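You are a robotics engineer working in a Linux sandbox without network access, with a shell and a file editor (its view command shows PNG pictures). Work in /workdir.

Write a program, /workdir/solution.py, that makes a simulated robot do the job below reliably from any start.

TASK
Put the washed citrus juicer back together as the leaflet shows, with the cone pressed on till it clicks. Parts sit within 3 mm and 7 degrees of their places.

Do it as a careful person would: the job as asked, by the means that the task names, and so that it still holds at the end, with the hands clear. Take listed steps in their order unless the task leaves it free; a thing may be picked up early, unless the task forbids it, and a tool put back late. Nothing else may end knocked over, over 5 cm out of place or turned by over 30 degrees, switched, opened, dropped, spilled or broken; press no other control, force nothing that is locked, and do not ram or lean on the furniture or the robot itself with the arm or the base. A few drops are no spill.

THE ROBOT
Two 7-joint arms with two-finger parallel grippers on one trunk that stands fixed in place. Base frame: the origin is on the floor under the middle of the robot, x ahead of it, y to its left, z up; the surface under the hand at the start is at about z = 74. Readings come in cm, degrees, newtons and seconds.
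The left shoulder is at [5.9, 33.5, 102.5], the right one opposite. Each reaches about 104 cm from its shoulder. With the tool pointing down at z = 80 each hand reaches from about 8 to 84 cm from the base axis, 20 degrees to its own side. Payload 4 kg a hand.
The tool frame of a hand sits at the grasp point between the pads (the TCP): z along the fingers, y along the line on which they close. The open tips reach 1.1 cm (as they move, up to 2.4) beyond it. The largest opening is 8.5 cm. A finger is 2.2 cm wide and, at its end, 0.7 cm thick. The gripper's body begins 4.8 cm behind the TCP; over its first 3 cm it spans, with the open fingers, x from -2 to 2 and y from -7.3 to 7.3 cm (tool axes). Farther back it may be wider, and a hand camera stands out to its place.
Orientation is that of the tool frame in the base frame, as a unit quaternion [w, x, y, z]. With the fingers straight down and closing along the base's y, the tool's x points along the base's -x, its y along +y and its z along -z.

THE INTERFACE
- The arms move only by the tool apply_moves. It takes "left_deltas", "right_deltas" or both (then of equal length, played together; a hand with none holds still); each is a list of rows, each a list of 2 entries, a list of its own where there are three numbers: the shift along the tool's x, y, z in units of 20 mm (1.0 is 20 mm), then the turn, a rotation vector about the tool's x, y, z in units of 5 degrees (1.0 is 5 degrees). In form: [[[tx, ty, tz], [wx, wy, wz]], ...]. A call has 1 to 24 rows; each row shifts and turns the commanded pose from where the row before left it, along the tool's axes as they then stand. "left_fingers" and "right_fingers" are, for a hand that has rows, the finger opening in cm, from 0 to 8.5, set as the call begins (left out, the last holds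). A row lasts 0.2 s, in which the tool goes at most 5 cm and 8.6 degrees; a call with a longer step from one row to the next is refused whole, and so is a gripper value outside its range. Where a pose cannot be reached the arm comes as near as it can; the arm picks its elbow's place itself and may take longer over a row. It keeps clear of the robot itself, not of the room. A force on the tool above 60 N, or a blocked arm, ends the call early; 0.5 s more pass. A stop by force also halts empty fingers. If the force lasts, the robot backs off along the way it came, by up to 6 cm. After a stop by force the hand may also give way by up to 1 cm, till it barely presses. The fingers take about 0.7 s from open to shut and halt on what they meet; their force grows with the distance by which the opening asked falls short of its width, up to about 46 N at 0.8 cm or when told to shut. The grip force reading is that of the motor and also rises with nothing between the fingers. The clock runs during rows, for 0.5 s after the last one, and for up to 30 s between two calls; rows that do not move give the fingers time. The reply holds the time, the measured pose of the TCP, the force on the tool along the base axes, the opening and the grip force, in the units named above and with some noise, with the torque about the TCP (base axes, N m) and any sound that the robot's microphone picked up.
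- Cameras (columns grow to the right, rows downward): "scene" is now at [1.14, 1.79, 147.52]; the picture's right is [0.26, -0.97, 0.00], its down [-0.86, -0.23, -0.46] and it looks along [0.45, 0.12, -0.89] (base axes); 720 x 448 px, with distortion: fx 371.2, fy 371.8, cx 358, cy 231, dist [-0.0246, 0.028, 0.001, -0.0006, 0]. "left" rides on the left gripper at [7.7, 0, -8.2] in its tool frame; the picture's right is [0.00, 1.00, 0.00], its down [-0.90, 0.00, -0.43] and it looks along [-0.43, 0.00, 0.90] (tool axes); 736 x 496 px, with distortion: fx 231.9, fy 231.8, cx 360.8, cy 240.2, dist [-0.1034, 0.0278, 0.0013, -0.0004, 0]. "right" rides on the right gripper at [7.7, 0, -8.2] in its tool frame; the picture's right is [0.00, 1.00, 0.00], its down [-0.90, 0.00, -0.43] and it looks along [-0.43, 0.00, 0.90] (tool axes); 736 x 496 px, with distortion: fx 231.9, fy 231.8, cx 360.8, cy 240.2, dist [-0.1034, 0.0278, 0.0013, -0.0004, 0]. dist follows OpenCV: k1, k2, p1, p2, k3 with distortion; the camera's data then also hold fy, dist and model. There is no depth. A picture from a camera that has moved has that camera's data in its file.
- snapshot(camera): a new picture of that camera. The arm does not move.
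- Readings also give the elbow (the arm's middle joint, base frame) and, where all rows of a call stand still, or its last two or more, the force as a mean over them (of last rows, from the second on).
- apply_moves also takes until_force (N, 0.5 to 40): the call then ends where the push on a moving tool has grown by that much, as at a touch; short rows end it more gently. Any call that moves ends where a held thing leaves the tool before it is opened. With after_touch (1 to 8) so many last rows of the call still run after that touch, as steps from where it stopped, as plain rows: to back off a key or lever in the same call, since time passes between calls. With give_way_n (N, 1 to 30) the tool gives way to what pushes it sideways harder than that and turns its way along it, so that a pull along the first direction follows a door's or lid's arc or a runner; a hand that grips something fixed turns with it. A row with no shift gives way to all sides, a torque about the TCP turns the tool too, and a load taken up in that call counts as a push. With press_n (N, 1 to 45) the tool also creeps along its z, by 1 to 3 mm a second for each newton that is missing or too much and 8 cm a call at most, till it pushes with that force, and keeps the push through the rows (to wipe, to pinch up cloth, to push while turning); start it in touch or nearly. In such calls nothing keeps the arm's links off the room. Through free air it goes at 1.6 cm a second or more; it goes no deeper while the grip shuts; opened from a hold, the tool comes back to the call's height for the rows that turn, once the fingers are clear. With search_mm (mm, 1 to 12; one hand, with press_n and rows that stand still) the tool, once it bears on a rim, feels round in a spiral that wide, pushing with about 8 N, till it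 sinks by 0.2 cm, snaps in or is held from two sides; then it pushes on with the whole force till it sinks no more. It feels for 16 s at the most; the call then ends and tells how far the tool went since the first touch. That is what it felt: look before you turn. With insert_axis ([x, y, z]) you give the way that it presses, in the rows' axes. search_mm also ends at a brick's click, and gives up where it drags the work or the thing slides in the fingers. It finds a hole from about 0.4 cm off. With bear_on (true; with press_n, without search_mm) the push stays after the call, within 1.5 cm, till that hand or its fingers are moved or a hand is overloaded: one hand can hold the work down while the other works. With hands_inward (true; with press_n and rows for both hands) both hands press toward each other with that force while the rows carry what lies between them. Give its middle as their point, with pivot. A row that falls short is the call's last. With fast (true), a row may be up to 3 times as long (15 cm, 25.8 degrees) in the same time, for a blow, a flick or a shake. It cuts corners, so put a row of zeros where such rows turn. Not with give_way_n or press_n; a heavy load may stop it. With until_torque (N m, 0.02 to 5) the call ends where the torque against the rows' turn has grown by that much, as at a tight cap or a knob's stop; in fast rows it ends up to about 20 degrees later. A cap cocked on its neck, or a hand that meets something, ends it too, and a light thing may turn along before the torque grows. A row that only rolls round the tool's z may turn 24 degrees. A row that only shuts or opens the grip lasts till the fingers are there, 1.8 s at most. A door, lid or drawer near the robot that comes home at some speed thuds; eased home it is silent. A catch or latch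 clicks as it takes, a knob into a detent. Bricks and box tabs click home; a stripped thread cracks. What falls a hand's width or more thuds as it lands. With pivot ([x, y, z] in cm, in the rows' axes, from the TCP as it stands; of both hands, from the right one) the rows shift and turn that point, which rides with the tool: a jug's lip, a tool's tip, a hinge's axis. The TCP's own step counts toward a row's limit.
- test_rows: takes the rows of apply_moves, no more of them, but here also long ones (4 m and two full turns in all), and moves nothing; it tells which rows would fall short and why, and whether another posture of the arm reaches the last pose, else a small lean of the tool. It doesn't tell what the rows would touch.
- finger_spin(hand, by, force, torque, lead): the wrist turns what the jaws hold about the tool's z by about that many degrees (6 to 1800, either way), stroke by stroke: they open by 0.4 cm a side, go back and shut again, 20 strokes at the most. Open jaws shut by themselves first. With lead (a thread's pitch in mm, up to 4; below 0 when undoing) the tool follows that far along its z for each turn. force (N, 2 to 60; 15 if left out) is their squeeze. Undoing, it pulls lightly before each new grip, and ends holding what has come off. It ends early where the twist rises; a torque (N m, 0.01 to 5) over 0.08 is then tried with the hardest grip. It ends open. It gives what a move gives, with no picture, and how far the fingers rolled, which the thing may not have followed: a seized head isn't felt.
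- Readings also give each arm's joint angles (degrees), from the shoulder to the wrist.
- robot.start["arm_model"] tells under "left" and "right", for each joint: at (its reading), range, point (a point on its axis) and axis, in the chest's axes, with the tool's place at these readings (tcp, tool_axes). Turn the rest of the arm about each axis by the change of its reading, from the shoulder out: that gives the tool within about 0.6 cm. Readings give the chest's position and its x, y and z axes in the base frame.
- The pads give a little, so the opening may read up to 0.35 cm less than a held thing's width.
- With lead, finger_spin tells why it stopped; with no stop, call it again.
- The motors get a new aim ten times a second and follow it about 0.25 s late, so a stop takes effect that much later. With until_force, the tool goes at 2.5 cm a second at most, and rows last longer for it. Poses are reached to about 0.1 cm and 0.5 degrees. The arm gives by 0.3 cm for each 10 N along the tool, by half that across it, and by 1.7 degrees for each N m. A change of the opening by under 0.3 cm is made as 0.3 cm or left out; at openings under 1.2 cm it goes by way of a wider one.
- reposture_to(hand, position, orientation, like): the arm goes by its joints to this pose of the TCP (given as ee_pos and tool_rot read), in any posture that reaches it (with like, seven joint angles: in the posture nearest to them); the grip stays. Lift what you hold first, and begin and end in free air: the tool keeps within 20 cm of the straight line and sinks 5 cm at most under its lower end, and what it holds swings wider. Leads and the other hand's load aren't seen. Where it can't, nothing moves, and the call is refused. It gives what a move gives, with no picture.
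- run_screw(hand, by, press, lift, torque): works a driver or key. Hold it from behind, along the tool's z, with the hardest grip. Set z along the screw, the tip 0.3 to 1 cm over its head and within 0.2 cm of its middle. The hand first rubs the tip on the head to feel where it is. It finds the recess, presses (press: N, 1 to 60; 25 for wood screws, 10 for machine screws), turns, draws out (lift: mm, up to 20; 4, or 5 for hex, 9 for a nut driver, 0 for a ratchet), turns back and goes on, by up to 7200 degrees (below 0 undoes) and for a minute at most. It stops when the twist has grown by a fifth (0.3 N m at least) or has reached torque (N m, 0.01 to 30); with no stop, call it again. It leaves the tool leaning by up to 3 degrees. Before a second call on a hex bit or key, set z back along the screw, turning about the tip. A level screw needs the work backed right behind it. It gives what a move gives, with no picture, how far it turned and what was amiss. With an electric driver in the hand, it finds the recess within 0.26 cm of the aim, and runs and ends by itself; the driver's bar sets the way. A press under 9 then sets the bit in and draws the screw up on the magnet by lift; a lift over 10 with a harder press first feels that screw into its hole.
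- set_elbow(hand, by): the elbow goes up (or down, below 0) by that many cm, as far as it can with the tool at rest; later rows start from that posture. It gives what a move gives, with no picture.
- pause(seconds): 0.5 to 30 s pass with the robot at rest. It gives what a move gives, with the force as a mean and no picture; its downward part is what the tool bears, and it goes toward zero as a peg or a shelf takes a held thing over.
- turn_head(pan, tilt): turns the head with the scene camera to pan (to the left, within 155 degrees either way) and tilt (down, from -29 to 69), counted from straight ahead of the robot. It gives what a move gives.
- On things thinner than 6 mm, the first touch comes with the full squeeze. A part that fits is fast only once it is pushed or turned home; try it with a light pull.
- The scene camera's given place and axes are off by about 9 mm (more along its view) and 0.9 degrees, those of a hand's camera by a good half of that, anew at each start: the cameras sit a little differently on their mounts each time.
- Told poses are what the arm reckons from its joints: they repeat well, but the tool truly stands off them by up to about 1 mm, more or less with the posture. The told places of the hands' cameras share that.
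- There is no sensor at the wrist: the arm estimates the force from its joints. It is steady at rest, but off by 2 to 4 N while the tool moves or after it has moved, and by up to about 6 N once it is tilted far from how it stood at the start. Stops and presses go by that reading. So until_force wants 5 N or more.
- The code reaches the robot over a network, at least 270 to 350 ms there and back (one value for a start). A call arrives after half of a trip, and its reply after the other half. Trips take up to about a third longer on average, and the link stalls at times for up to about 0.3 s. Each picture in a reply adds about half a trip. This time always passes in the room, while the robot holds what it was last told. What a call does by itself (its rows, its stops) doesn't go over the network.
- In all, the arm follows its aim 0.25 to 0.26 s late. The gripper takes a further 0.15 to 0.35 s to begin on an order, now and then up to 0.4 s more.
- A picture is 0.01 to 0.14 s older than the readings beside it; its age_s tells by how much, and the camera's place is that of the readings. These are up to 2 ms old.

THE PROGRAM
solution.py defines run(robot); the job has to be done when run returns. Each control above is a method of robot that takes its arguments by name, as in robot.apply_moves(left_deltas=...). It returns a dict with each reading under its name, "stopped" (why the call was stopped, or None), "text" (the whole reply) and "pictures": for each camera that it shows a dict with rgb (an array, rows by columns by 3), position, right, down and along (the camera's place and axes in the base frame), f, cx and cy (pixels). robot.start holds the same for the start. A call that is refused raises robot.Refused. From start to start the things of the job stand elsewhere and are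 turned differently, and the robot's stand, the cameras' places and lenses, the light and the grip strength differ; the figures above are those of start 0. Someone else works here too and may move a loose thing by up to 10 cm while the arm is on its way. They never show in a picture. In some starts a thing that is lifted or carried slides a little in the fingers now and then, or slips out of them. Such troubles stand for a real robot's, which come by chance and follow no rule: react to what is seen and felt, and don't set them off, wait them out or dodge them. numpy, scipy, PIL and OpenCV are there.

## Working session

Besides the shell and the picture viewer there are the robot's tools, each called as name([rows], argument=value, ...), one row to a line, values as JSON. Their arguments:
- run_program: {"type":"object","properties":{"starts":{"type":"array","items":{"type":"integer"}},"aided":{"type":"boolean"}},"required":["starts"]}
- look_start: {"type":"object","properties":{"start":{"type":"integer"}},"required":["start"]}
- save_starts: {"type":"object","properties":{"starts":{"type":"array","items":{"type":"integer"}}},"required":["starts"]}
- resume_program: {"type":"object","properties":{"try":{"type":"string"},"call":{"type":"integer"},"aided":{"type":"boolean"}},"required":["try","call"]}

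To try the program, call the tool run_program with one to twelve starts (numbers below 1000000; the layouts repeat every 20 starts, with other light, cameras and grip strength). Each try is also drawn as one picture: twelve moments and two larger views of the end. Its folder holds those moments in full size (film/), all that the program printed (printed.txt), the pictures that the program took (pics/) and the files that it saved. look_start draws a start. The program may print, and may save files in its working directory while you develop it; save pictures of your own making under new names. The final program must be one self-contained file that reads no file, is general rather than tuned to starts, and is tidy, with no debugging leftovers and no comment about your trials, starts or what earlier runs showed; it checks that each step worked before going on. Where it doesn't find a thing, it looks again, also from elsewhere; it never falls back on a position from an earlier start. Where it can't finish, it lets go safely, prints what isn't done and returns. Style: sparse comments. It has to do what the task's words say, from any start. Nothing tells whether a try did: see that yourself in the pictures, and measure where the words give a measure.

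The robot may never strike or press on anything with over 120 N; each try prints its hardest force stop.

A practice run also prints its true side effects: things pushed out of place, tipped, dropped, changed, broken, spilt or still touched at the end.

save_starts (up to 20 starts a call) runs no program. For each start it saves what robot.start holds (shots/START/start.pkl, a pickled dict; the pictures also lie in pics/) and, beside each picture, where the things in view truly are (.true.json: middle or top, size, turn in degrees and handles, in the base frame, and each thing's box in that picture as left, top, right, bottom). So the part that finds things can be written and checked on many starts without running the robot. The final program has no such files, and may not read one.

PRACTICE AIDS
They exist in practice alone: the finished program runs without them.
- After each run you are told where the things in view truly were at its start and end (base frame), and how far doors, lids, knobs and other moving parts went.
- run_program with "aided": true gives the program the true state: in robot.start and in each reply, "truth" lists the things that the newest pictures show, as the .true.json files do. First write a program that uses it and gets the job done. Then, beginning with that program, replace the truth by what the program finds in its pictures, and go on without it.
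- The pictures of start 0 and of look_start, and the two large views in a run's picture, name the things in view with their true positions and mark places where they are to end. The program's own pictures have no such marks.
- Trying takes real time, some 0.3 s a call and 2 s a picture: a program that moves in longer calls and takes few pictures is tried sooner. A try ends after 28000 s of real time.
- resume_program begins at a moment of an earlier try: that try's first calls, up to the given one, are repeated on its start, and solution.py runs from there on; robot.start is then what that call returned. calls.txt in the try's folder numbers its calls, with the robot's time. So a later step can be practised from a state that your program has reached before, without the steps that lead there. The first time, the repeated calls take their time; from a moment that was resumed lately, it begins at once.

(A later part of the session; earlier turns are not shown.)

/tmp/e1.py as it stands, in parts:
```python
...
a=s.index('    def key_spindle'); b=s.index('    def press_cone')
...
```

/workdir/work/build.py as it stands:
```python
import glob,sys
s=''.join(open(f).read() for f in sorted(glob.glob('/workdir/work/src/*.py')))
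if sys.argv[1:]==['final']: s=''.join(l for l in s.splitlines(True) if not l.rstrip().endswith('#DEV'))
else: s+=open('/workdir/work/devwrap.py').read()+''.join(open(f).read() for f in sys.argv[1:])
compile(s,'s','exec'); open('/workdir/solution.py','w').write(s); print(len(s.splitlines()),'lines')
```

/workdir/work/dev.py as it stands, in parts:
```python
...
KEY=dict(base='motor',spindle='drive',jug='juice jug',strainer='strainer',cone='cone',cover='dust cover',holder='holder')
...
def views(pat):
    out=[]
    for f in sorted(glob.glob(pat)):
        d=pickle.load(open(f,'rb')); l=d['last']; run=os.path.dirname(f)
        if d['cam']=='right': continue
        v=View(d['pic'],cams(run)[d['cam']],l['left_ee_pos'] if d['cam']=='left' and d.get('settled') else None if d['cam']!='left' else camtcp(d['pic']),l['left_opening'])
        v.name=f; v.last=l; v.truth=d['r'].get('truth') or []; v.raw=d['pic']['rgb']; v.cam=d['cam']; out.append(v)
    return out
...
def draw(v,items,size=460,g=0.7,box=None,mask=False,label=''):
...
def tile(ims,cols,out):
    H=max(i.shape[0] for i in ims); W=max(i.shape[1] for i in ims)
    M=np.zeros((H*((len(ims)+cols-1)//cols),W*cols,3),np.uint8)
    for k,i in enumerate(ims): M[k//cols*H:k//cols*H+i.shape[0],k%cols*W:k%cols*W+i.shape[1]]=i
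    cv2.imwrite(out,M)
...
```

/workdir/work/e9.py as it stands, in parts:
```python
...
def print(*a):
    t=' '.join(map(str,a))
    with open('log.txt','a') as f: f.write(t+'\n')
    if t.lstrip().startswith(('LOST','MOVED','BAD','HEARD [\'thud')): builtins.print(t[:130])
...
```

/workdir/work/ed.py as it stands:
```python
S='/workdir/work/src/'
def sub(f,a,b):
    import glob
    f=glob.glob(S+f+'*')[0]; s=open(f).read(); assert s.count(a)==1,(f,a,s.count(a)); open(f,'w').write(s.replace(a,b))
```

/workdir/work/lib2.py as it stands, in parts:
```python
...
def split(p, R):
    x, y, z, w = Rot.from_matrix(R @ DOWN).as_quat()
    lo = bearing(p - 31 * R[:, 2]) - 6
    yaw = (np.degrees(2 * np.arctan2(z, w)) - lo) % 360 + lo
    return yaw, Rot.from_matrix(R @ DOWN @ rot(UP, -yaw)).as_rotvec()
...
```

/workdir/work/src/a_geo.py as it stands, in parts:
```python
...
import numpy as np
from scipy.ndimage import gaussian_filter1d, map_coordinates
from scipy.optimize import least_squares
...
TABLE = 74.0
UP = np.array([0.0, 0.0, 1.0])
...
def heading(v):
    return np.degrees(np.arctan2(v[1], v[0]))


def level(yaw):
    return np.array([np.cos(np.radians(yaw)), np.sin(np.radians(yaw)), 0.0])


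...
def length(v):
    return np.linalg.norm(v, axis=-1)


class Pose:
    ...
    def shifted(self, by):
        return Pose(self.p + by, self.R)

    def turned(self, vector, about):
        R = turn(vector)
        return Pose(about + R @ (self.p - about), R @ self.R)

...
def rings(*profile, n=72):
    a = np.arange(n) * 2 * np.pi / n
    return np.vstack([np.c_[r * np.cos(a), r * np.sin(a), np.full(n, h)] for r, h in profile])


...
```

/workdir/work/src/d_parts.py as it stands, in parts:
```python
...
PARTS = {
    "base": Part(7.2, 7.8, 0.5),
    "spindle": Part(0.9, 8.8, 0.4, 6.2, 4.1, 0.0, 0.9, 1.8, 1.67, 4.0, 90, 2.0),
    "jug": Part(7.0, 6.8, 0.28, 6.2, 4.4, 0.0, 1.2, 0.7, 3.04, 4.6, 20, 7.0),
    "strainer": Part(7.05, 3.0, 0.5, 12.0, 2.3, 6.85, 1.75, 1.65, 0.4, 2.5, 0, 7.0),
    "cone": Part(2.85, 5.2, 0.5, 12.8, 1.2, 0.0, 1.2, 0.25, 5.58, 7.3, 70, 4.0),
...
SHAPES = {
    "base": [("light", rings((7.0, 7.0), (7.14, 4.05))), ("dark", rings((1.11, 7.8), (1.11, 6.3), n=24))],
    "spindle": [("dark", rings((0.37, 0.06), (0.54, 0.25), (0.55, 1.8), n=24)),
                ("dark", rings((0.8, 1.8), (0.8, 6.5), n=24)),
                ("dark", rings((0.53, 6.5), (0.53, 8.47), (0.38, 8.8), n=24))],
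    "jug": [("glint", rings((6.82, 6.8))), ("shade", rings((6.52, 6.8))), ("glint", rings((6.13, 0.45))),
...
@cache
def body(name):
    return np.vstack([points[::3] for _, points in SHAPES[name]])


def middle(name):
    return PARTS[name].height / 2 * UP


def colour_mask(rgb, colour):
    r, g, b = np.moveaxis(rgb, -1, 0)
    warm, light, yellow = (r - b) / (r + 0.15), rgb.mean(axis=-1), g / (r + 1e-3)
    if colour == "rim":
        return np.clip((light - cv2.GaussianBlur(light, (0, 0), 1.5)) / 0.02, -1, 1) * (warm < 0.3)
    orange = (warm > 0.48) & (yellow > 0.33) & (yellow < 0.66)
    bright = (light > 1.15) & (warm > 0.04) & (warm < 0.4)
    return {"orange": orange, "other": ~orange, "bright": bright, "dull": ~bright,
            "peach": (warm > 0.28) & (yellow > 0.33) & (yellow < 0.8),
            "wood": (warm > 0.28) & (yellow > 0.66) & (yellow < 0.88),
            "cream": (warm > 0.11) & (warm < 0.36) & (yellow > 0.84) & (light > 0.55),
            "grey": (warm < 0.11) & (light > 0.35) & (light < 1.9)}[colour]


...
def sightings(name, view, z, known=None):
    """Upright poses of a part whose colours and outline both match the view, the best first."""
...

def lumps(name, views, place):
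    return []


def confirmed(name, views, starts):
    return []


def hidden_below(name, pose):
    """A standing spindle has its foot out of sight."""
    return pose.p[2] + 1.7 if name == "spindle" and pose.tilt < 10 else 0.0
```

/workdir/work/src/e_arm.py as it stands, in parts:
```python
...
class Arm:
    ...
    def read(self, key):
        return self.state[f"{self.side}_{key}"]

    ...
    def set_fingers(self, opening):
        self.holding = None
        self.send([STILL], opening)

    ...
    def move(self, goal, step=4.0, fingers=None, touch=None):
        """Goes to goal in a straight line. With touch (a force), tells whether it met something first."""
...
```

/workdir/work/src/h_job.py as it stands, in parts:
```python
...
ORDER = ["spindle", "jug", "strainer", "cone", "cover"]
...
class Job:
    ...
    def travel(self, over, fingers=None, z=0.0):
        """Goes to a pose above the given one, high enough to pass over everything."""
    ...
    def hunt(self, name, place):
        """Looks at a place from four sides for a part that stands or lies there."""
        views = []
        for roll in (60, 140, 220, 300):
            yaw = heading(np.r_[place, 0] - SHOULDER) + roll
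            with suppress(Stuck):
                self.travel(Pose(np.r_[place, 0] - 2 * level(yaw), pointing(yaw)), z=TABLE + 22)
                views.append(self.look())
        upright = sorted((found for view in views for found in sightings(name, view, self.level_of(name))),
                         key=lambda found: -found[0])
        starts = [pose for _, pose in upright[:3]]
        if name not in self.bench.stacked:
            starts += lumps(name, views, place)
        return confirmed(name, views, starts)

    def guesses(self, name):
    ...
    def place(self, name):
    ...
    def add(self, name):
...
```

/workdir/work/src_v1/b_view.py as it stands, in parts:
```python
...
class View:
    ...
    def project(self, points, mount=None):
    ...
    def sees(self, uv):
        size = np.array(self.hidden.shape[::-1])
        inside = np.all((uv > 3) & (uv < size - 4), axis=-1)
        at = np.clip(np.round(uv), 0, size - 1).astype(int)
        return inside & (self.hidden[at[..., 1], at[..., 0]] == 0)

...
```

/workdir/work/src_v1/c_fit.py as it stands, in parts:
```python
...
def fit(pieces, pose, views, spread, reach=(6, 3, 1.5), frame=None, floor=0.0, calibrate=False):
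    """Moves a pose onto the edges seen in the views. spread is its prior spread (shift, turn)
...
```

run_program(starts=[44,46,42,53,48,52], aided=true)

```text
start 44: the program crashed; ended at 59 s after 25 calls; force stops 0; side effects: juicer cone is still touched; picture: runs/018_start44/film.png
truly, at the start (base frame, cm): juicer motor base middle [35.5, 10.9, 77.9], turned -76.0 degrees; drive spindle middle [29.3, 29.4, 78.8], turned -87.0 degrees; juice jug middle [34.0, -9.0, 77.4], turned 90.0 degrees; pulp strainer middle [51.1, 30.9, 75.5], turned -28.0 degrees; dust cover middle [53.7, -13.1, 77.8], turned 95.0 degrees; reamer cone middle [27.9, 46.2, 76.6], turned 39.0 degrees; spindle holder middle [29.3, 29.4, 75.0], turned -87.0 degrees; ice pack middle [34.5, -41.5, 75.1], turned -90.0 degrees; leaflet middle [73.7, 13.8, 87.3], turned -89.0 degrees
truly, at the end (base frame, cm): juicer motor base middle [35.5, 10.9, 77.9], turned -76.0 degrees; drive spindle middle [29.3, 29.4, 78.8], turned -87.0 degrees; juice jug middle [34.0, -9.0, 77.4], turned 90.0 degrees; pulp strainer middle [51.1, 30.9, 75.5], turned -28.0 degrees; dust cover middle [53.7, -13.1, 77.8], turned 95.0 degrees; reamer cone middle [27.8, 45.9, 89.0], turned 61.0 degrees; spindle holder middle [29.3, 29.4, 75.0], turned -87.0 degrees; dressing pot middle [35.5, -51.0, 76.0], turned -90.0 degrees; short divider middle [47.3, -50.0, 77.4], turned -90.0 degrees; ice pack middle [34.5, -41.5, 75.1], turned -90.0 degrees; long divider middle [51.4, -50.0, 77.4], turned -90.0 degrees; peg rack middle [49.5, -50.0, 75.5], turned -90.0 degrees; dish cloth middle [48.9, 80.1, 91.5], its own corners [[64.4, 64.2, 91.5], [64.7, 94.5, 91.5], [34.3, 95.3, 91.5],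 [34.1, 65.1, 91.5]], 100% lying open; lunch box middle [44.5, -70.5, 77.0], turned -90.0 degrees
Traceback (most recent call last):
  File "solution.py", line 1183, in run
    drop('cone', home['cone'], 1.5, 55)
    ~~~~^^^^^^^^^^^^^^^^^^^^^^^^^^^^^^^
  File "solution.py", line 1179, in drop
    job.travel(goal); arm.move(goal, step=1.5, touch=8); arm.set_fingers(PARTS[name].width + 2); job.robot.pause(seconds=2)
    ~~~~~~~~~~^^^^^^
  File "solution.py", line 733, in travel
    arm.move(Pose([*over.p[:2], max(floor, z)], over.R), 2.5 if arm.holding else 4.0, fingers)
    ~~~~~~~~^^^^^^^^^^^^^^^^^^^^^^^^^^^^^^^^^^^^^^^^^^^^^^^^^^^^^^^^^^^^^^^^^^^^^^^^^^^^^^^^^^
  File "solution.py", line 555, in move
    raise Stuck(goal)
<run_path>.Stuck: the arm could not get there

start 46: the program ran to its end; ended at 191 s after 86 calls; force stops 0; side effects: none; picture: runs/018_start46/film.png
truly, at the start (base frame, cm): juicer motor base middle [49.2, 11.5, 77.9], turned -180.0 degrees; drive spindle middle [28.4, 17.5, 78.8], turned -76.0 degrees; juice jug middle [28.3, -17.7, 77.4], turned -87.0 degrees; pulp strainer middle [44.1, 32.3, 75.5], turned 160.0 degrees; dust cover middle [47.1, -12.6, 77.8], turned 26.0 degrees; reamer cone middle [26.7, 32.7, 76.6], turned 57.0 degrees; spindle holder middle [28.4, 17.5, 75.0], turned -76.0 degrees; ice pack middle [34.5, -46.5, 75.1], turned -90.0 degrees; short divider middle [47.3, -55.0, 77.4], turned -90.0 degrees; leaflet middle [71.6, -2.7, 87.3], turned -88.0 degrees; long divider middle [51.4, -55.0, 77.4], turned -90.0 degrees; peg rack middle [49.5, -55.0, 75.5], turned -90.0 degrees; dressing pot middle [35.5, -56.0, 76.0], turned -90.0 degrees
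truly, at the end (base frame, cm): juicer motor base middle [49.3, 11.5, 77.9], turned -180.0 degrees; drive spindle middle [49.0, 14.4, 81.1], turned 104.0 degrees; juice jug middle [37.8, -0.2, 77.4], turned -81.0 degrees; pulp strainer middle [44.2, 32.3, 75.5], turned 160.0 degrees; dust cover middle [47.1, -12.6, 77.8], turned 26.0 degrees; reamer cone middle [41.4, 32.2, 76.5], turned 122.0 degrees; ice pack middle [34.5, -46.5, 75.1], turned -90.0 degrees; dressing pot middle [35.5, -56.0, 76.0], turned -90.0 degrees; short divider middle [47.3, -55.0, 77.4], turned -90.0 degrees; long divider middle [51.4, -55.0, 77.4], turned -90.0 degrees; spindle holder middle [28.3, 17.5, 75.0], turned -76.0 degrees; peg rack middle [49.5, -55.0, 75.5], turned -90.0 degrees; lunch box middle [44.5, -75.5, 77.0], turned -90.0 degrees
XP spindle [51.78 12.43 74.00] {'name': 'drive spindle', 'centre': [49.0, 14.4, 81.1], 'size': [1.7, 1.7, 8.8]
XP cone [49.02 33.24 74.00] {'name': 'reamer cone', 'centre': [41.4, 32.2, 76.5], 'size': [5.4, 5.4, 5.2], 'ya
XP jug [43.80 4.28 74.00] {'name': 'juice jug', 'centre': [37.8, -0.2, 77.4], 'size': [18.9, 13.5, 6.8], 'yaw'

start 42: the program ran to its end; ended at 285 s after 136 calls; force stops 0; side effects: juicer sieve was dropped, not set down; juicer cover was dropped, not set down; picture: runs/018_start42/film.png
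truly, at the start (base frame, cm): juicer motor base middle [51.0, 19.6, 77.9], turned -79.0 degrees; drive spindle middle [26.2, 29.0, 78.8], turned -117.0 degrees; juice jug middle [32.8, -10.7, 77.4], turned 168.0 degrees; pulp strainer middle [57.9, 40.4, 75.5], turned 3.0 degrees; dust cover middle [52.6, -7.0, 77.8], turned -180.0 degrees; reamer cone middle [34.1, 43.1, 76.6], turned -108.0 degrees; leaflet middle [72.6, 8.2, 87.3], turned -90.0 degrees; spindle holder middle [26.2, 29.0, 75.0], turned -117.0 degrees; ice pack middle [34.5, -36.5, 75.1], turned -90.0 degrees; long divider middle [51.4, -45.0, 77.4], turned -90.0 degrees; short divider middle [47.3, -45.0, 77.4], turned -90.0 degrees; peg rack middle [49.5, -45.0, 75.5], turned -90.0 degrees
truly, at the end (base frame, cm): juicer motor base middle [43.3, 23.2, 77.9], turned -83.0 degrees; drive spindle middle [43.3, 23.2, 84.6], turned -143.0 degrees; juice jug middle [43.2, 21.8, 83.6], turned -89.0 degrees; pulp strainer middle [56.7, 27.9, 75.5], turned -2.0 degrees; dust cover middle [59.7, 13.8, 77.9], turned 17.0 degrees; reamer cone middle [39.5, 24.8, 86.3], turned -90.0 degrees; dressing pot middle [35.5, -46.0, 76.0], turned -90.0 degrees; short divider middle [47.3, -45.0, 77.4], turned -90.0 degrees; long divider middle [51.4, -45.0, 77.4], turned -90.0 degrees; ice pack middle [34.5, -36.5, 75.1], turned -90.0 degrees; spindle holder middle [26.2, 29.0, 75.0], turned -117.0 degrees; peg rack middle [49.5, -45.0, 75.5], turned -90.0 degrees; lunch box middle [44.5, -65.5, 77.0], turned -90.0 degrees
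MOVED base
XP strainer [44.81 24.24 74.00] {'name': 'pulp strainer', 'centre': [56.7, 27.8, 75.5], 'size': [13.9, 13.9, 3
XP cone [40.31 24.24 74.00] {'name': 'reamer cone', 'centre': [39.5, 24.8, 86.3], 'size': [5.4, 5.4, 5.2], 'ya
XP cover [44.31 20.74 74.00] {'name': 'dust cover', 'centre': [59.7, 13.8, 77.9], 'size': [13.0, 13.0, 7.7], '

start 53: the program crashed; ended at 61 s after 24 calls; force stops 0; side effects: juicer cone is still touched; picture: runs/018_start53/film.png
truly, at the start (base frame, cm): juicer motor base middle [36.3, 10.5, 77.9], turned -90.0 degrees; drive spindle middle [29.9, 24.5, 78.8], turned -88.0 degrees; juice jug middle [29.4, -9.9, 77.4], turned -95.0 degrees; pulp strainer middle [50.3, 32.2, 75.5], turned 100.0 degrees; dust cover middle [56.0, -6.4, 77.8], turned -83.0 degrees; reamer cone middle [29.8, 38.7, 76.6], turned 76.0 degrees; spindle holder middle [29.9, 24.5, 75.0], turned -88.0 degrees; leaflet middle [69.9, 24.5, 87.3], turned -89.0 degrees; ice pack middle [34.5, -41.5, 75.1], turned -90.0 degrees
truly, at the end (base frame, cm): juicer motor base middle [36.3, 10.5, 77.9], turned -90.0 degrees; drive spindle middle [29.9, 24.5, 78.8], turned -88.0 degrees; juice jug middle [29.4, -9.9, 77.4], turned -95.0 degrees; pulp strainer middle [50.3, 32.2, 75.5], turned 100.0 degrees; dust cover middle [56.0, -6.4, 77.8], turned -83.0 degrees; reamer cone middle [29.8, 38.7, 88.9], turned 89.0 degrees; spindle holder middle [29.9, 24.5, 75.0], turned -88.0 degrees; dressing pot middle [35.5, -51.0, 76.0], turned -90.0 degrees; short divider middle [47.3, -50.0, 77.4], turned -90.0 degrees; ice pack middle [34.5, -41.5, 75.1], turned -90.0 degrees; long divider middle [51.4, -50.0, 77.4], turned -90.0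 degrees; peg rack middle [49.5, -50.0, 75.5], turned -90.0 degrees; lunch box middle [44.5, -70.5, 77.0], turned -90.0 degrees; leaflet middle [69.9, 24.5, 87.3], turned -89.0 degrees
Traceback (most recent call last):
  File "solution.py", line 1183, in run
    drop('cone', home['cone'], 1.5, 55)
    ~~~~^^^^^^^^^^^^^^^^^^^^^^^^^^^^^^^
  File "solution.py", line 1179, in drop
    job.travel(goal); arm.move(goal, step=1.5, touch=8); arm.set_fingers(PARTS[name].width + 2); job.robot.pause(seconds=2)
    ~~~~~~~~~~^^^^^^
  File "solution.py", line 733, in travel
    arm.move(Pose([*over.p[:2], max(floor, z)], over.R), 2.5 if arm.holding else 4.0, fingers)
    ~~~~~~~~^^^^^^^^^^^^^^^^^^^^^^^^^^^^^^^^^^^^^^^^^^^^^^^^^^^^^^^^^^^^^^^^^^^^^^^^^^^^^^^^^^
  File "solution.py", line 555, in move
    raise Stuck(goal)
<run_path>.Stuck: the arm could not get there

start 48: the program crashed; ended at 142 s after 61 calls; force stops 0; side effects: none; picture: runs/018_start48/film.png
truly, at the start (base frame, cm): juicer motor base middle [47.7, 17.0, 77.9], turned -90.0 degrees; drive spindle middle [35.7, 28.2, 78.8], turned -95.0 degrees; juice jug middle [34.2, -7.5, 77.4], turned -80.0 degrees; pulp strainer middle [42.6, 43.3, 75.5], turned -36.0 degrees; dust cover middle [54.4, -15.6, 77.8], turned -160.0 degrees; reamer cone middle [28.8, 13.9, 76.6], turned -38.0 degrees; spindle holder middle [35.7, 28.2, 75.0], turned -95.0 degrees; leaflet middle [67.9, 21.1, 87.3], turned -87.0 degrees; ice pack middle [34.5, -36.5, 75.1], turned -90.0 degrees; short divider middle [47.3, -45.0, 77.4], turned -90.0 degrees; long divider middle [51.4, -45.0, 77.4], turned -90.0 degrees; dressing pot middle [35.5, -46.0, 76.0], turned -90.0 degrees; peg rack middle [49.5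, -45.0, 75.5], turned -90.0 degrees
truly, at the end (base frame, cm): juicer motor base middle [47.7, 17.0, 77.9], turned -90.0 degrees; drive spindle middle [47.6, 18.8, 81.1], turned 86.0 degrees; juice jug middle [34.2, -7.5, 77.4], turned -80.0 degrees; pulp strainer middle [42.7, 43.3, 75.5], turned -36.0 degrees; dust cover middle [54.4, -15.6, 77.8], turned -160.0 degrees; reamer cone middle [39.1, 43.5, 76.5], turned 179.0 degrees; spindle holder middle [35.7, 28.2, 75.0], turned -95.0 degrees; dressing pot middle [35.5, -46.0, 76.0], turned -90.0 degrees; short divider middle [47.3, -45.0, 77.4], turned -90.0 degrees; leaflet middle [67.9, 21.1, 87.3], turned -87.0 degrees; long divider middle [51.4, -45.0, 77.4], turned -90.0 degrees; ice pack middle [34.5, -36.5, 75.1], turned -90.0 degrees; peg rack middle [49.5, -45.0, 75.5], turned -90.0 degrees; lunch box middle [44.5, -65.5, 77.0], turned -90.0 degrees; dish cloth middle [48.9, 85.1, 91.5], its own corners [[64.4, 69.3, 91.5], [64.6, 99.5, 91.5], [34.3, 100.3, 91.5], [34.0, 70.1, 91.5]], 100% lying open
XP spindle [50.24 17.92 74.00] {'name': 'drive spindle', 'centre': [47.6, 18.8, 81.1], 'size': [1.7, 1.7, 8.8]
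XP cone [47.62 44.30 74.00] {'name': 'reamer cone', 'centre': [39.1, 43.5, 76.5], 'size': [5.4, 5.4, 5.2], 'ya
Traceback (most recent call last):
  File "solution.py", line 1190, in run
    drop('jug', b + 9 * (home['jug'] - b) / length(home['jug'] - b), 8.5)
                         ~~~~^^^^^^^
KeyError: 'jug'

start 52: the program ran to its end; ended at 279 s after 134 calls; force stops 0; side effects: none; picture: runs/018_start52/film.png
truly, at the start (base frame, cm): juicer motor base middle [51.4, 13.9, 77.9], turned -113.0 degrees; drive spindle middle [42.1, 38.6, 78.8], turned -72.0 degrees; juice jug middle [36.2, -7.9, 77.4], turned 178.0 degrees; pulp strainer middle [62.1, 45.9, 75.5], turned -84.0 degrees; dust cover middle [57.1, -10.0, 77.8], turned -89.0 degrees; reamer cone middle [46.3, 48.8, 76.6], turned 35.0 degrees; spindle holder middle [42.1, 38.6, 75.0], turned -72.0 degrees; ice pack middle [39.5, -36.5, 75.1], turned -90.0 degrees; short divider middle [52.3, -45.0, 77.4], turned -90.0 degrees; long divider middle [56.4, -45.0, 77.4], turned -90.0 degrees; leaflet middle [80.3, 13.8, 87.3], turned -92.0 degrees; peg rack middle [54.5, -45.0, 75.5], turned -90.0 degrees; dressing pot middle [40.5, -46.0, 76.0], turned -90.0 degrees
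truly, at the end (base frame, cm): juicer motor base middle [51.4, 13.9, 77.9], turned -113.0 degrees; drive spindle middle [51.3, 13.9, 84.6], turned -113.0 degrees; juice jug middle [51.3, 12.5, 83.6], turned -91.0 degrees; pulp strainer middle [64.2, 21.8, 75.5], turned -111.0 degrees; dust cover middle [67.6, 2.7, 77.9], turned -65.0 degrees; reamer cone middle [47.7, 15.5, 86.1], turned 69.0 degrees; dressing pot middle [40.5, -46.0, 76.0], turned -90.0 degrees; short divider middle [52.3, -45.0, 77.4], turned -90.0 degrees; ice pack middle [39.5, -36.5, 75.1], turned -90.0 degrees; spindle holder middle [42.1, 38.5, 75.0], turned -72.0 degrees; long divider middle [56.4, -45.0, 77.4], turned -90.0 degrees; peg rack middle [54.5, -45.0, 75.5], turned -90.0 degrees; lunch box middle [49.5, -65.5, 77.0], turned -90.0 degrees
XP strainer [52.86 14.88 74.00] {'name': 'pulp strainer', 'centre': [64.5, 19.0, 75.6], 'size': [13.9, 13.9, 3
XP cone [48.36 14.88 74.00] {'name': 'reamer cone', 'centre': [47.7, 15.5, 86.2], 'size': [5.4, 5.4, 5.2], 'ya
XP cover [52.36 11.38 74.00] {'name': 'dust cover', 'centre': [67.6, 2.7, 77.9], 'size': [13.0, 13.0, 7.7], 'y
```

```bash
cd /workdir; grep -h XP runs/018_*/log.txt | sed -E "s/'size.*'yaw/yaw/; s/\{'name': '[a-z ]*', //" | cut -c1-140; cat > work/t25.py <<'E'
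exec(open('/workdir/work/dev.py').read())
import re
def cases(pat='runs/018_*'):
    for run in sorted(glob.glob(pat)):
        for l in open(run+'/log.txt'):
            if m:=re.match(r' *(\d+) +\S+ XP (\w+) \[(.*?)\]',l):
                n=int(m[1]); V=[v for k in range(n-3,n+1) for v in views(f'{run}/snap_{k:02d}_hunt.pkl')]
                T=[t for v in V for t in v.truth if KEY[m[2]] in t['name']]
                yield run,m[2],np.array(m[3].split(),float)[:2],V,T[-1] if T else None
if __name__=='__main__':
    ims=[]
    for run,name,at,V,T in cases():
        if name in('spindle','cone'):
            for v in V[::2]:
                c=v.project(np.array([T['centre']]))[0]; ims.append(draw(v,[],size=300,g=.8,box=(*c,70)))
    tile(ims,4,'work/o.png')
E
python work/t25.py
```

```text
 24 176.2 XP strainer [44.81 24.24 74.00] 'centre': [56.7, 27.8, 75.5], yaw': -1.0, 'tilt': 0, 'foot_top_z': [74.0, 77.0]}
 31 228.7 XP cone [40.31 24.24 74.00] 'centre': [39.5, 24.8, 86.3], yaw': -90.0, 'tilt': 63, 'foot_top_z': [81.7, 90.9]}
 38 276.2 XP cover [44.31 20.74 74.00] 'centre': [59.7, 13.8, 77.9], yaw': 17.0, 'tilt': 149, 'foot_top_z': [70.0, 85.8]}
 12  79.3 XP spindle [51.78 12.43 74.00] 'centre': [49.0, 14.4, 81.1], yaw': 104.0, 'tilt': 90, 'foot_top_z': [80.0, 82.1]}
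 19 133.5 XP cone [49.02 33.24 74.00] 'centre': [41.4, 32.2, 76.5], yaw': 122.0, 'tilt': 121, 'foot_top_z': [71.9, 81.1]}
 26 183.2 XP jug [43.80 4.28 74.00] 'centre': [37.8, -0.2, 77.4], yaw': -81.0, 'tilt': 0, 'foot_top_z': [74.0, 80.8]}
 12  82.6 XP spindle [50.24 17.92 74.00] 'centre': [47.6, 18.8, 81.1], yaw': 86.0, 'tilt': 90, 'foot_top_z': [80.0, 82.2]}
 19 141.0 XP cone [47.62 44.30 74.00] 'centre': [39.1, 43.5, 76.5], yaw': 179.0, 'tilt': 121, 'foot_top_z': [72.0, 80.9]}
 22 168.3 XP strainer [52.86 14.88 74.00] 'centre': [64.5, 19.0, 75.6], yaw': -102.0, 'tilt': 1, 'foot_top_z': [74.0, 77.3]}
 29 221.3 XP cone [48.36 14.88 74.00] 'centre': [47.7, 15.5, 86.2], yaw': 68.0, 'tilt': 72, 'foot_top_z': [82.5, 89.8]}
 36 270.1 XP cover [52.36 11.38 74.00] 'centre': [67.6, 2.7, 77.9], yaw': -65.0, 'tilt': 149, 'foot_top_z': [70.1, 85.8]}
```

View /workdir/work/o.png

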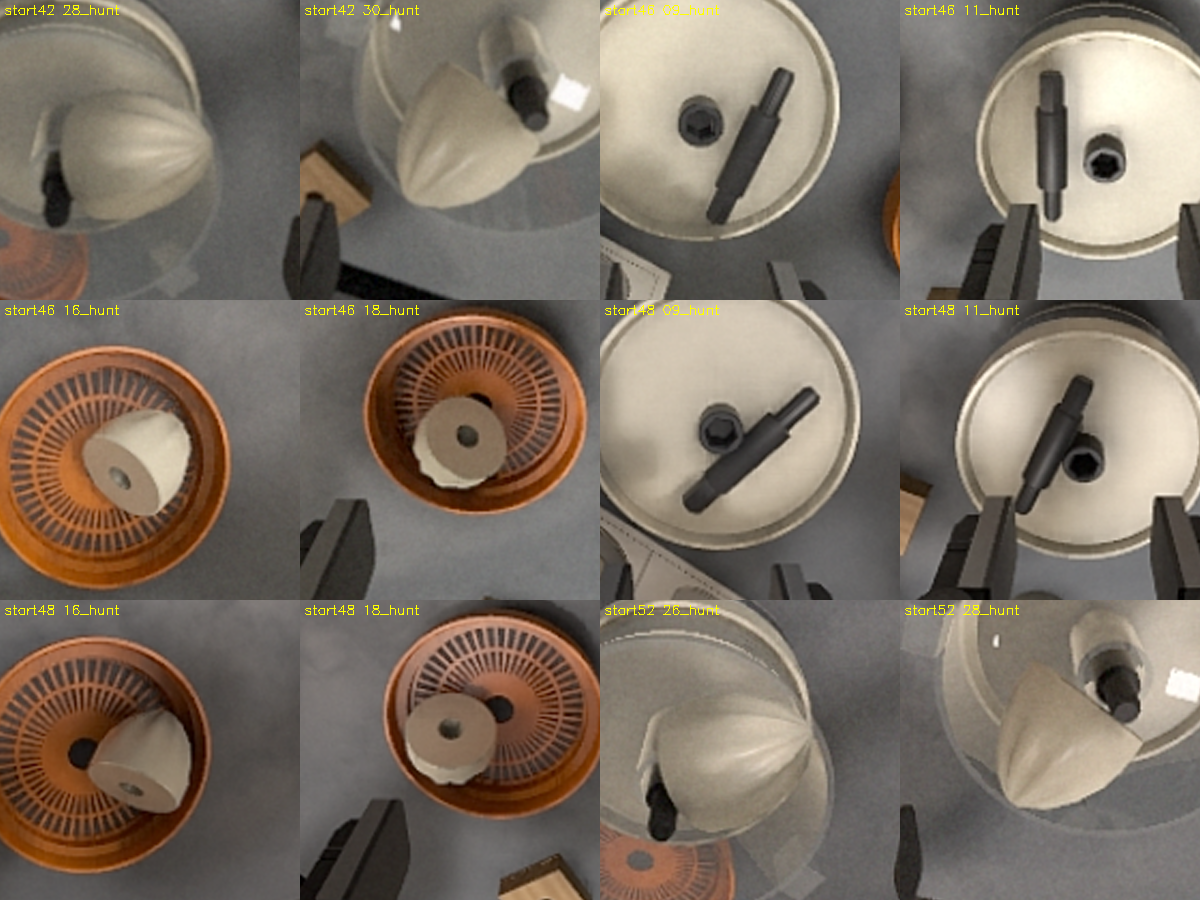

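```bash
cd /workdir; cat > /tmp/e4.py <<'E'
exec(open('/workdir/work/ed.py').read())
sub('d','''def lumps(name, views, place):
    return []


def confirmed(name, views, starts):
    return []
''','''def lumps(name, views, place):
    """Rough poses of any tilt that put a part's coloured core where the views agree on that colour."""
    colour, core, thickness, tilt = CORES[name]
    cell, corner = 0.4, np.array([place[0] - 22, place[1] - 22, TABLE])
    grid = corner + cell * np.moveaxis(np.indices((110, 110, 56)), 0, -1)
    votes = np.zeros(grid.shape[:3])
    for view in views:
        uv = view.project(grid)
        seen = view.sees(uv)
        column, row = np.round(uv[seen]).astype(int).T
        votes[seen] += np.where(colour_mask(view.rgb, colour)[row, column], 1, -1)
    solid = np.pad(votes >= 2, 1)
    labels = label(solid)[0][solid]
    if not len(labels):
        return []

    def filled(points):
        index = np.clip(np.round((points - corner) / cell).astype(int) + 1, 0, np.array(solid.shape) - 1)
        return solid[index[..., 0], index[..., 1], index[..., 2]].mean(axis=-1)

    rng = np.random.default_rng(0)
    shell = core[rng.integers(len(core), size=200)] + Rotation.random(200, rng).apply((thickness + 1) * UP)
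    shell = shell[length(shell[:, None] - core).min(axis=1) > thickness + 0.7][:40]
    turns = Rotation.random(20000, rng).as_matrix()
    turns = turns[turns[:, 2, 2] > np.cos(np.radians(tilt))][:800]
    sizes = np.bincount(labels)[labels]
    chance = np.minimum(sizes, 60) / sizes
    rough = []
    for anchor in rng.choice(corner + cell * (np.argwhere(solid) - 1), 500, p=chance / chance.sum()):
        places = anchor - turns @ core[0]
        inside, outside = (filled(places[:, None] + points @ turns.mT) for points in (core, shell))
        score = inside * (1 - outside)
        rough.append((score.max(), Pose(places[score.argmax()], turns[score.argmax()])))
    found = []
    for _, pose in sorted(rough, key=lambda r: -r[0]):
        if len(found) < 10 and pose(body(name))[:, 2].min() > TABLE - 1.5 and not any(alike(pose, f) for f in found):
            found.append(pose)
    return found


def alike(a, b):
    return length(a.p - b.p) < 1.5 and a.axis @ b.axis > 0.97


def confirmed(name, views, starts):
    """The poses, fitted from these starts, whose outline shows in most of the views, the best first."""
    if name == "spindle":
        starts = starts + [pose.turned(180 * pose.R[:, 0], pose(middle(name))) for pose in starts]
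    found = []
    for start in starts:
        pose, shares = fit(SHAPES[name], start, views, [1, 1, 1, 10, 10, 10], (10, 6, 3, 1.5),
                           Pose(start(middle(name))), hidden_below(name, start))
        found.append((np.mean(sorted(shares)[-3:]), pose))
    found.sort(key=lambda f: -f[0])
    note("   found", name, *[fmt(s) + err(name, p) for s, p in found[:3]])  #DEV
    return [pose for share, pose in found[:1] if share > PARTS[name].proof]
''')
sub('d','''

@cache
def body''','''
# For finding a toppled part: (colour, points of its core, their distance from its surface, the most it may tilt).
CORES = {
    "spindle": ("black", np.outer([4.4, 0.4, 1.4, 2.4, 3.4, 5.4, 6.4, 7.4, 8.4], UP), 0.8, 180),
    "jug": ("orange", np.array([(9.9, 0, 3.8), (9.7, 0, 5.4), (9.7, 0, 2.2), (8.5, 0, 5.9), (8.5, 0, 1.7),
                                (7.3, 0, 5.9), (7.3, 0, 1.7)]), 0.6, 40),
    "strainer": ("orange", rings((6.6, 1.8), n=20), 1.2, 60),
    "cone": ("cream", np.vstack([2 * UP, 4 * UP, rings((1.8, 1), (1.4, 2.8), n=6)]), 1.0, 180),
    "cover": ("peach", np.outer([6.8, 6.3, 7.3], UP), 1.1, 35),
}


@cache
def body''')
sub('d','''    orange = (warm''','''    if colour == "black":
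        return (light < 0.6 * cv2.morphologyEx(light, cv2.MORPH_CLOSE, np.ones((25, 25)))) & (warm < 0.2)
    orange = (warm''')
sub('a','gaussian_filter1d, map','gaussian_filter1d, label, map')
sub('h','''        starts = [pose for _, pose in upright[:3]]
        if name not in self.bench.stacked:
            starts += lumps(name, views, place)
        return confirmed(name, views, starts)
''','''        if name in self.bench.stacked:
            return [pose for score, pose in upright[:1] if score > 0.5]
        return confirmed(name, views, [pose for _, pose in upright[:3]] + lumps(name, views, place))
''')
E
python /tmp/e4.py; cat >> work/dev.py <<'E'
def fmt(a): return '%.2f'%a
def err(*a): return ''
E
cat > work/t26.py <<'E'
__name__='x'; exec(open('/workdir/work/t25.py').read())
import time
LOG=[]
def note(*a): LOG.append(a)
def err(name,p):
    t=TT.get(name)
    return ' d%.1f t%d'%(length(p([1.35*(name=='jug'),0,PARTS[name].height/2])-t['centre']),p.tilt) if t else ' ?'
ims=[]
for run,name,at,V,T in cases(sys.argv[1]):
    TT={k:t for v in V for t in v.truth for k,w in KEY.items() if w in t['name']}
    for v in V: v.camera.slack=0.15
    for n in ([name] if len(sys.argv)<3 else ORDER):
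        t0=time.time(); z=TABLE+0.4*(n=='spindle')
        up=sorted((f for v in V for f in sightings(n,v,z)),key=lambda f:-f[0]); L=lumps(n,V,at); t1=time.time()
        r=confirmed(n,V,[p for _,p in up[:3]]+L)
        t=TT.get(n); print(run[-7:],n,'true tilt',t and t['tilt'],'dist %.0f'%length(np.array(t['centre'][:2])-at) if t else '','|',*LOG[-1][2:],'| lumps',[err(n,p) for p in L[:3]],'%.0f+%.0fs'%(t1-t0,time.time()-t1))
        if r and n==name: ims.append(draw(V[0],[(SHAPES[n],r[0])],size=280,g=.8))
tile(ims,4,'work/o.png')
E
timeout 560 python work/t26.py 'runs/018_*'
```

```text
start42 strainer true tilt 0 dist 12 | 0.92 d0.1 t0 0.92 d0.1 t0 0.92 d0.1 t0 | lumps [' d0.6 t15', ' d0.9 t16', ' d1.3 t19'] 3+1s
start42 cone true tilt 63 dist 1 | 0.42 d30.6 t33 0.39 d2.3 t45 0.36 d10.4 t95 | lumps [' d15.1 t73', ' d8.7 t156', ' d7.8 t35'] 3+2s
start42 cover true tilt 149 dist 17 | 0.29 d9.7 t31 0.28 d10.6 t36 0.28 d17.5 t2 | lumps [' d9.6 t33', ' d11.4 t29', ' d9.7 t26'] 3+2s
start46 spindle true tilt 90 dist 3 | 0.93 d0.1 t90 0.80 d0.1 t89 0.61 d0.6 t79 | lumps [' d0.8 t32', ' d3.5 t168', ' d27.6 t89'] 2+2s
start46 cone true tilt 121 dist 8 | 0.93 d0.1 t123 0.67 d0.6 t132 0.37 d20.7 t9 | lumps [' d0.4 t139', ' d2.2 t118', ' d24.6 t102'] 2+1s
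start46 jug true tilt 0 dist 7 | 0.87 d0.1 t0 0.87 d0.1 t0 0.87 d0.1 t0 | lumps [' d23.3 t5', ' d24.1 t34', ' d14.2 t31'] 3+3s
start48 spindle true tilt 90 dist 3 | 0.83 d0.1 t90 0.68 d0.1 t89 0.49 d1.6 t134 | lumps [' d9.0 t16', ' d9.3 t146', ' d26.4 t89'] 3+3s
start48 cone true tilt 121 dist 9 | 0.51 d29.7 t91 0.41 d21.0 t4 0.36 d30.9 t115 | lumps [' d29.1 t142', ' d24.4 t113', ' d32.0 t141'] 2+1s
start52 strainer true tilt 1 dist 12 | 0.91 d0.1 t1 0.91 d0.1 t1 0.91 d0.1 t1 | lumps [' d0.9 t13', ' d0.6 t12', ' d1.2 t26'] 3+2s
start52 cone true tilt 72 dist 1 | 0.42 d22.7 t158 0.41 d20.8 t126 0.40 d20.0 t86 | lumps [' d21.8 t162', ' d20.6 t128', ' d14.4 t116'] 3+2s
start52 cover true tilt 149 dist 18 | 0.31 d10.5 t29 0.30 d8.7 t23 0.28 d28.4 t26 | lumps [' d16.1 t26', ' d28.4 t26', ' d20.2 t14'] 3+2s
```

```bash
cd /workdir; sed -i 's/len(found) < 10 and pose(body/len(found) < 16 and pose(body/' work/src/d_parts.py; timeout 570 python work/t26.py 'runs/018_*' all | sed 's/| lumps.*//; s/true tilt/T/; s/start//' | awk '{print $2,$1,$4,"d"$6,"|",$8,$9,$10,$11,$12}' | sort | column -c 170
```

```text
bash: column: command not found
```

```bash
cd /workdir; timeout 570 python work/t26.py 'runs/018_*' all > /tmp/o26.txt; sed 's/| lumps.*//; s/true tilt/T/; s/start//' /tmp/o26.txt | awk '{print $2,$1,"T"$4,"at"$6,$8,$9,$10,$11,$12}' | sort | paste - - 
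```

```text
cone 42 T0 at22 0.87 d0.1 t0 0.86 d0.1	cone 42 T63 at1 0.42 d30.6 t33 0.39 d2.3
cone 42 T63 at6 0.47 d27.0 t100 0.44 d26.1	cone 46 T0 at32 0.89 d0.2 t2 0.89 d0.2
cone 46 T121 at28 0.51 d29.4 t43 0.50 d29.9	cone 46 T121 at8 0.93 d0.1 t123 0.67 d0.6
cone 48 T0 at22 0.94 d0.1 t2 0.94 d0.1	cone 48 T121 at9 0.51 d29.7 t91 0.41 d21.0
cone 52 T0 at35 0.56 d0.1 t3 0.55 d0.1	cone 52 T72 at1 0.44 d10.9 t76 0.42 d22.7
cone 52 T72 at6 0.61 d29.4 t62 0.54 d34.7	cover 42 T0 at32 0.54 d0.1 t1 0.53 d0.1
cover 42 T0 at34 0.54 d0.1 t1 0.54 d0.1	cover 42 T149 at17 0.34 d11.0 t18 0.29 d10.3
cover 46 T0 at17 0.73 d0.3 t1 0.73 d0.3	cover 46 T0 at25 0.66 d0.2 t1 0.66 d0.2
cover 46 T0 at46 0.28 d34.1 t32 0.23 d42.8	cover 48 T0 at34 0.42 d0.4 t2 0.38 d0.1
cover 48 T0 at60 0.29 d54.5 t18 0.27 d49.4	cover 52 T0 at25 0.67 d0.1 t0 0.65 d0.1
cover 52 T0 at26 0.61 d0.2 t0 0.61 d0.2	cover 52 T149 at18 0.31 d10.5 t29 0.30 d8.7
jug 42 T0 at2 0.34 d1.2 t10 0.30 d4.3	jug 42 T0 at3 0.56 d0.1 t0 0.55 d0.1
jug 42 T0 at4 0.62 d0.1 t0 0.33 d0.7	jug 46 T0 at38 0.27 d45.1 t38 0.26 d56.2
jug 46 T0 at55 0.27 d53.4 t16 0.26 d54.6	jug 46 T0 at7 0.87 d0.1 t0 0.87 d0.1
jug 48 T0 at30 0.57 d0.1 t0 0.27 d35.5	jug 48 T0 at54 0.25 d42.3 t5 0.23 d45.1
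jug 52 T0 at2 0.45 d0.2 t1 0.34 d3.2	jug 52 T0 at3 0.33 d2.7 t22 0.30 d24.1
jug 52 T0 at4 0.49 d0.4 t2 0.41 d0.5	spindle 42 T0 at2 0.85 d0.0 t0 0.55 d0.4
spindle 42 T0 at3 0.40 d24.7 t88 0.36 d26.4	spindle 42 T0 at3 0.51 d27.4 t77 0.47 d27.4
spindle 46 T90 at11 0.88 d0.1 t90 0.79 d0.1	spindle 46 T90 at19 0.47 d42.1 t4 0.42 d43.4
spindle 46 T90 at3 0.93 d0.1 t90 0.80 d0.1	spindle 48 T90 at26 0.36 d11.4 t127 0.36 d11.4
spindle 48 T90 at3 0.83 d0.1 t90 0.68 d0.1	spindle 52 T0 at2 0.91 d0.1 t0 0.72 d0.1
spindle 52 T0 at3 0.32 d22.7 t96 0.32 d22.1	spindle 52 T0 at3 0.75 d0.1 t1 0.59 d0.2
strainer 42 T0 at12 0.92 d0.1 t0 0.92 d0.1	strainer 42 T0 at14 0.92 d0.1 t0 0.92 d0.1
strainer 42 T0 at17 0.93 d0.1 t0 0.93 d0.1	strainer 46 T0 at21 0.98 d0.1 t0 0.98 d0.1
strainer 46 T0 at28 0.76 d0.2 t0 0.75 d0.2	strainer 46 T0 at5 0.69 d0.1 t0 0.69 d0.1
strainer 48 T0 at27 0.91 d0.1 t0 0.90 d0.1	strainer 48 T0 at5 0.87 d0.1 t0 0.87 d0.1
strainer 52 T0 at16 0.95 d0.0 t0 0.95 d0.0	strainer 52 T1 at12 0.91 d0.1 t1 0.91 d0.1
strainer 52 T1 at17 0.90 d0.1 t0 0.90 d0.1	
```

```bash
cd /workdir; cat > /tmp/e5.py <<'E'
exec(open('/workdir/work/ed.py').read())
s=open(S+'d_parts.py').read()
a=s.index('# For finding a toppled'); b=s.index('@cache\ndef body')
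s=s[:a]+'''# For finding a stray part: (colour, core points, their depth under its surface, most tilt, share of outline wanted).
CORES = {
    "spindle": ("black", np.outer([4.4, 0.4, 1.4, 2.4, 3.4, 5.4, 6.4, 7.4, 8.4], UP), 0.8, 180, 0.62),
    "jug": ("orange", np.array([(9.9, 0, 3.8), (9.7, 0, 5.4), (9.7, 0, 2.2), (8.5, 0, 5.9), (8.5, 0, 1.7),
                                (7.3, 0, 5.9), (7.3, 0, 1.7)]), 0.6, 40, 0.42),
    "strainer": ("orange", rings((6.6, 1.8), n=20), 1.2, 60, 0.6),
    "cone": ("cream", np.vstack([2 * UP, 4 * UP, rings((1.8, 1), (1.4, 2.8), n=6)]), 1.0, 180, 0.7),
    "cover": ("peach", np.outer([6.8, 6.3, 7.3], UP), 1.1, 35, 0.42),
}


'''+s[b:]
open(S+'d_parts.py','w').write(s)
sub('d','thickness, tilt = CORES','thickness, tilt, _ = CORES')
sub('d','if share > PARTS[name].proof]','if share > CORES[name][-1]]')
E
python /tmp/e5.py; cat > work/x3.py <<'E'

_place = Job.place; DONE = set()
def place(job, name):
    arm, bench = job.arm, job.bench
    if name in DONE: return _place(job, name)
    DONE.add(name); b = bench.poses['base'].p; home = bench.poses[name].p
    mode = int(round(b[0] / 3)) % 3; k = int(b[1] * 10) % 7
    def drop(at, height, lean=0):
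        job.travel(arm.aim); hand = arm.aim.turned(lean * arm.aim.R[:, 1], arm.aim.p)
        pts = (hand @ job.held)(body(name)); c = (hand @ job.held)(middle(name))
        goal = hand.shifted([at[0] - c[0], at[1] - c[1], TABLE + height - pts[:, 2].min()])
        job.travel(goal); arm.move(goal, step=1.5, touch=5); arm.set_fingers(PARTS[name].width + 1.4); raise Dropped
    if name == 'spindle':
        if mode == 0: drop(home + 1.0 * level(k * 50), 3.5)
        if mode == 1: drop(b + 3.2 * level(k * 50), 7.5, 12)
        if mode == 2: drop((home + b) / 2 + 9 * level(heading(home - b) + 90), 9, 5)
    if name == 'jug' and mode == 0: drop(b + 0.7 * level(k * 50), 7.3)
    if name == 'strainer' and mode == 1: drop(b + 0.45 * level(k * 50), 12.9)
    if name == 'cover' and mode == 2: drop(b + 1.0 * level(k * 50), 15.3)
    return _place(job, name)
Job.place = place
E
python work/build.py work/x3.py
```

```text
1248 lines
```

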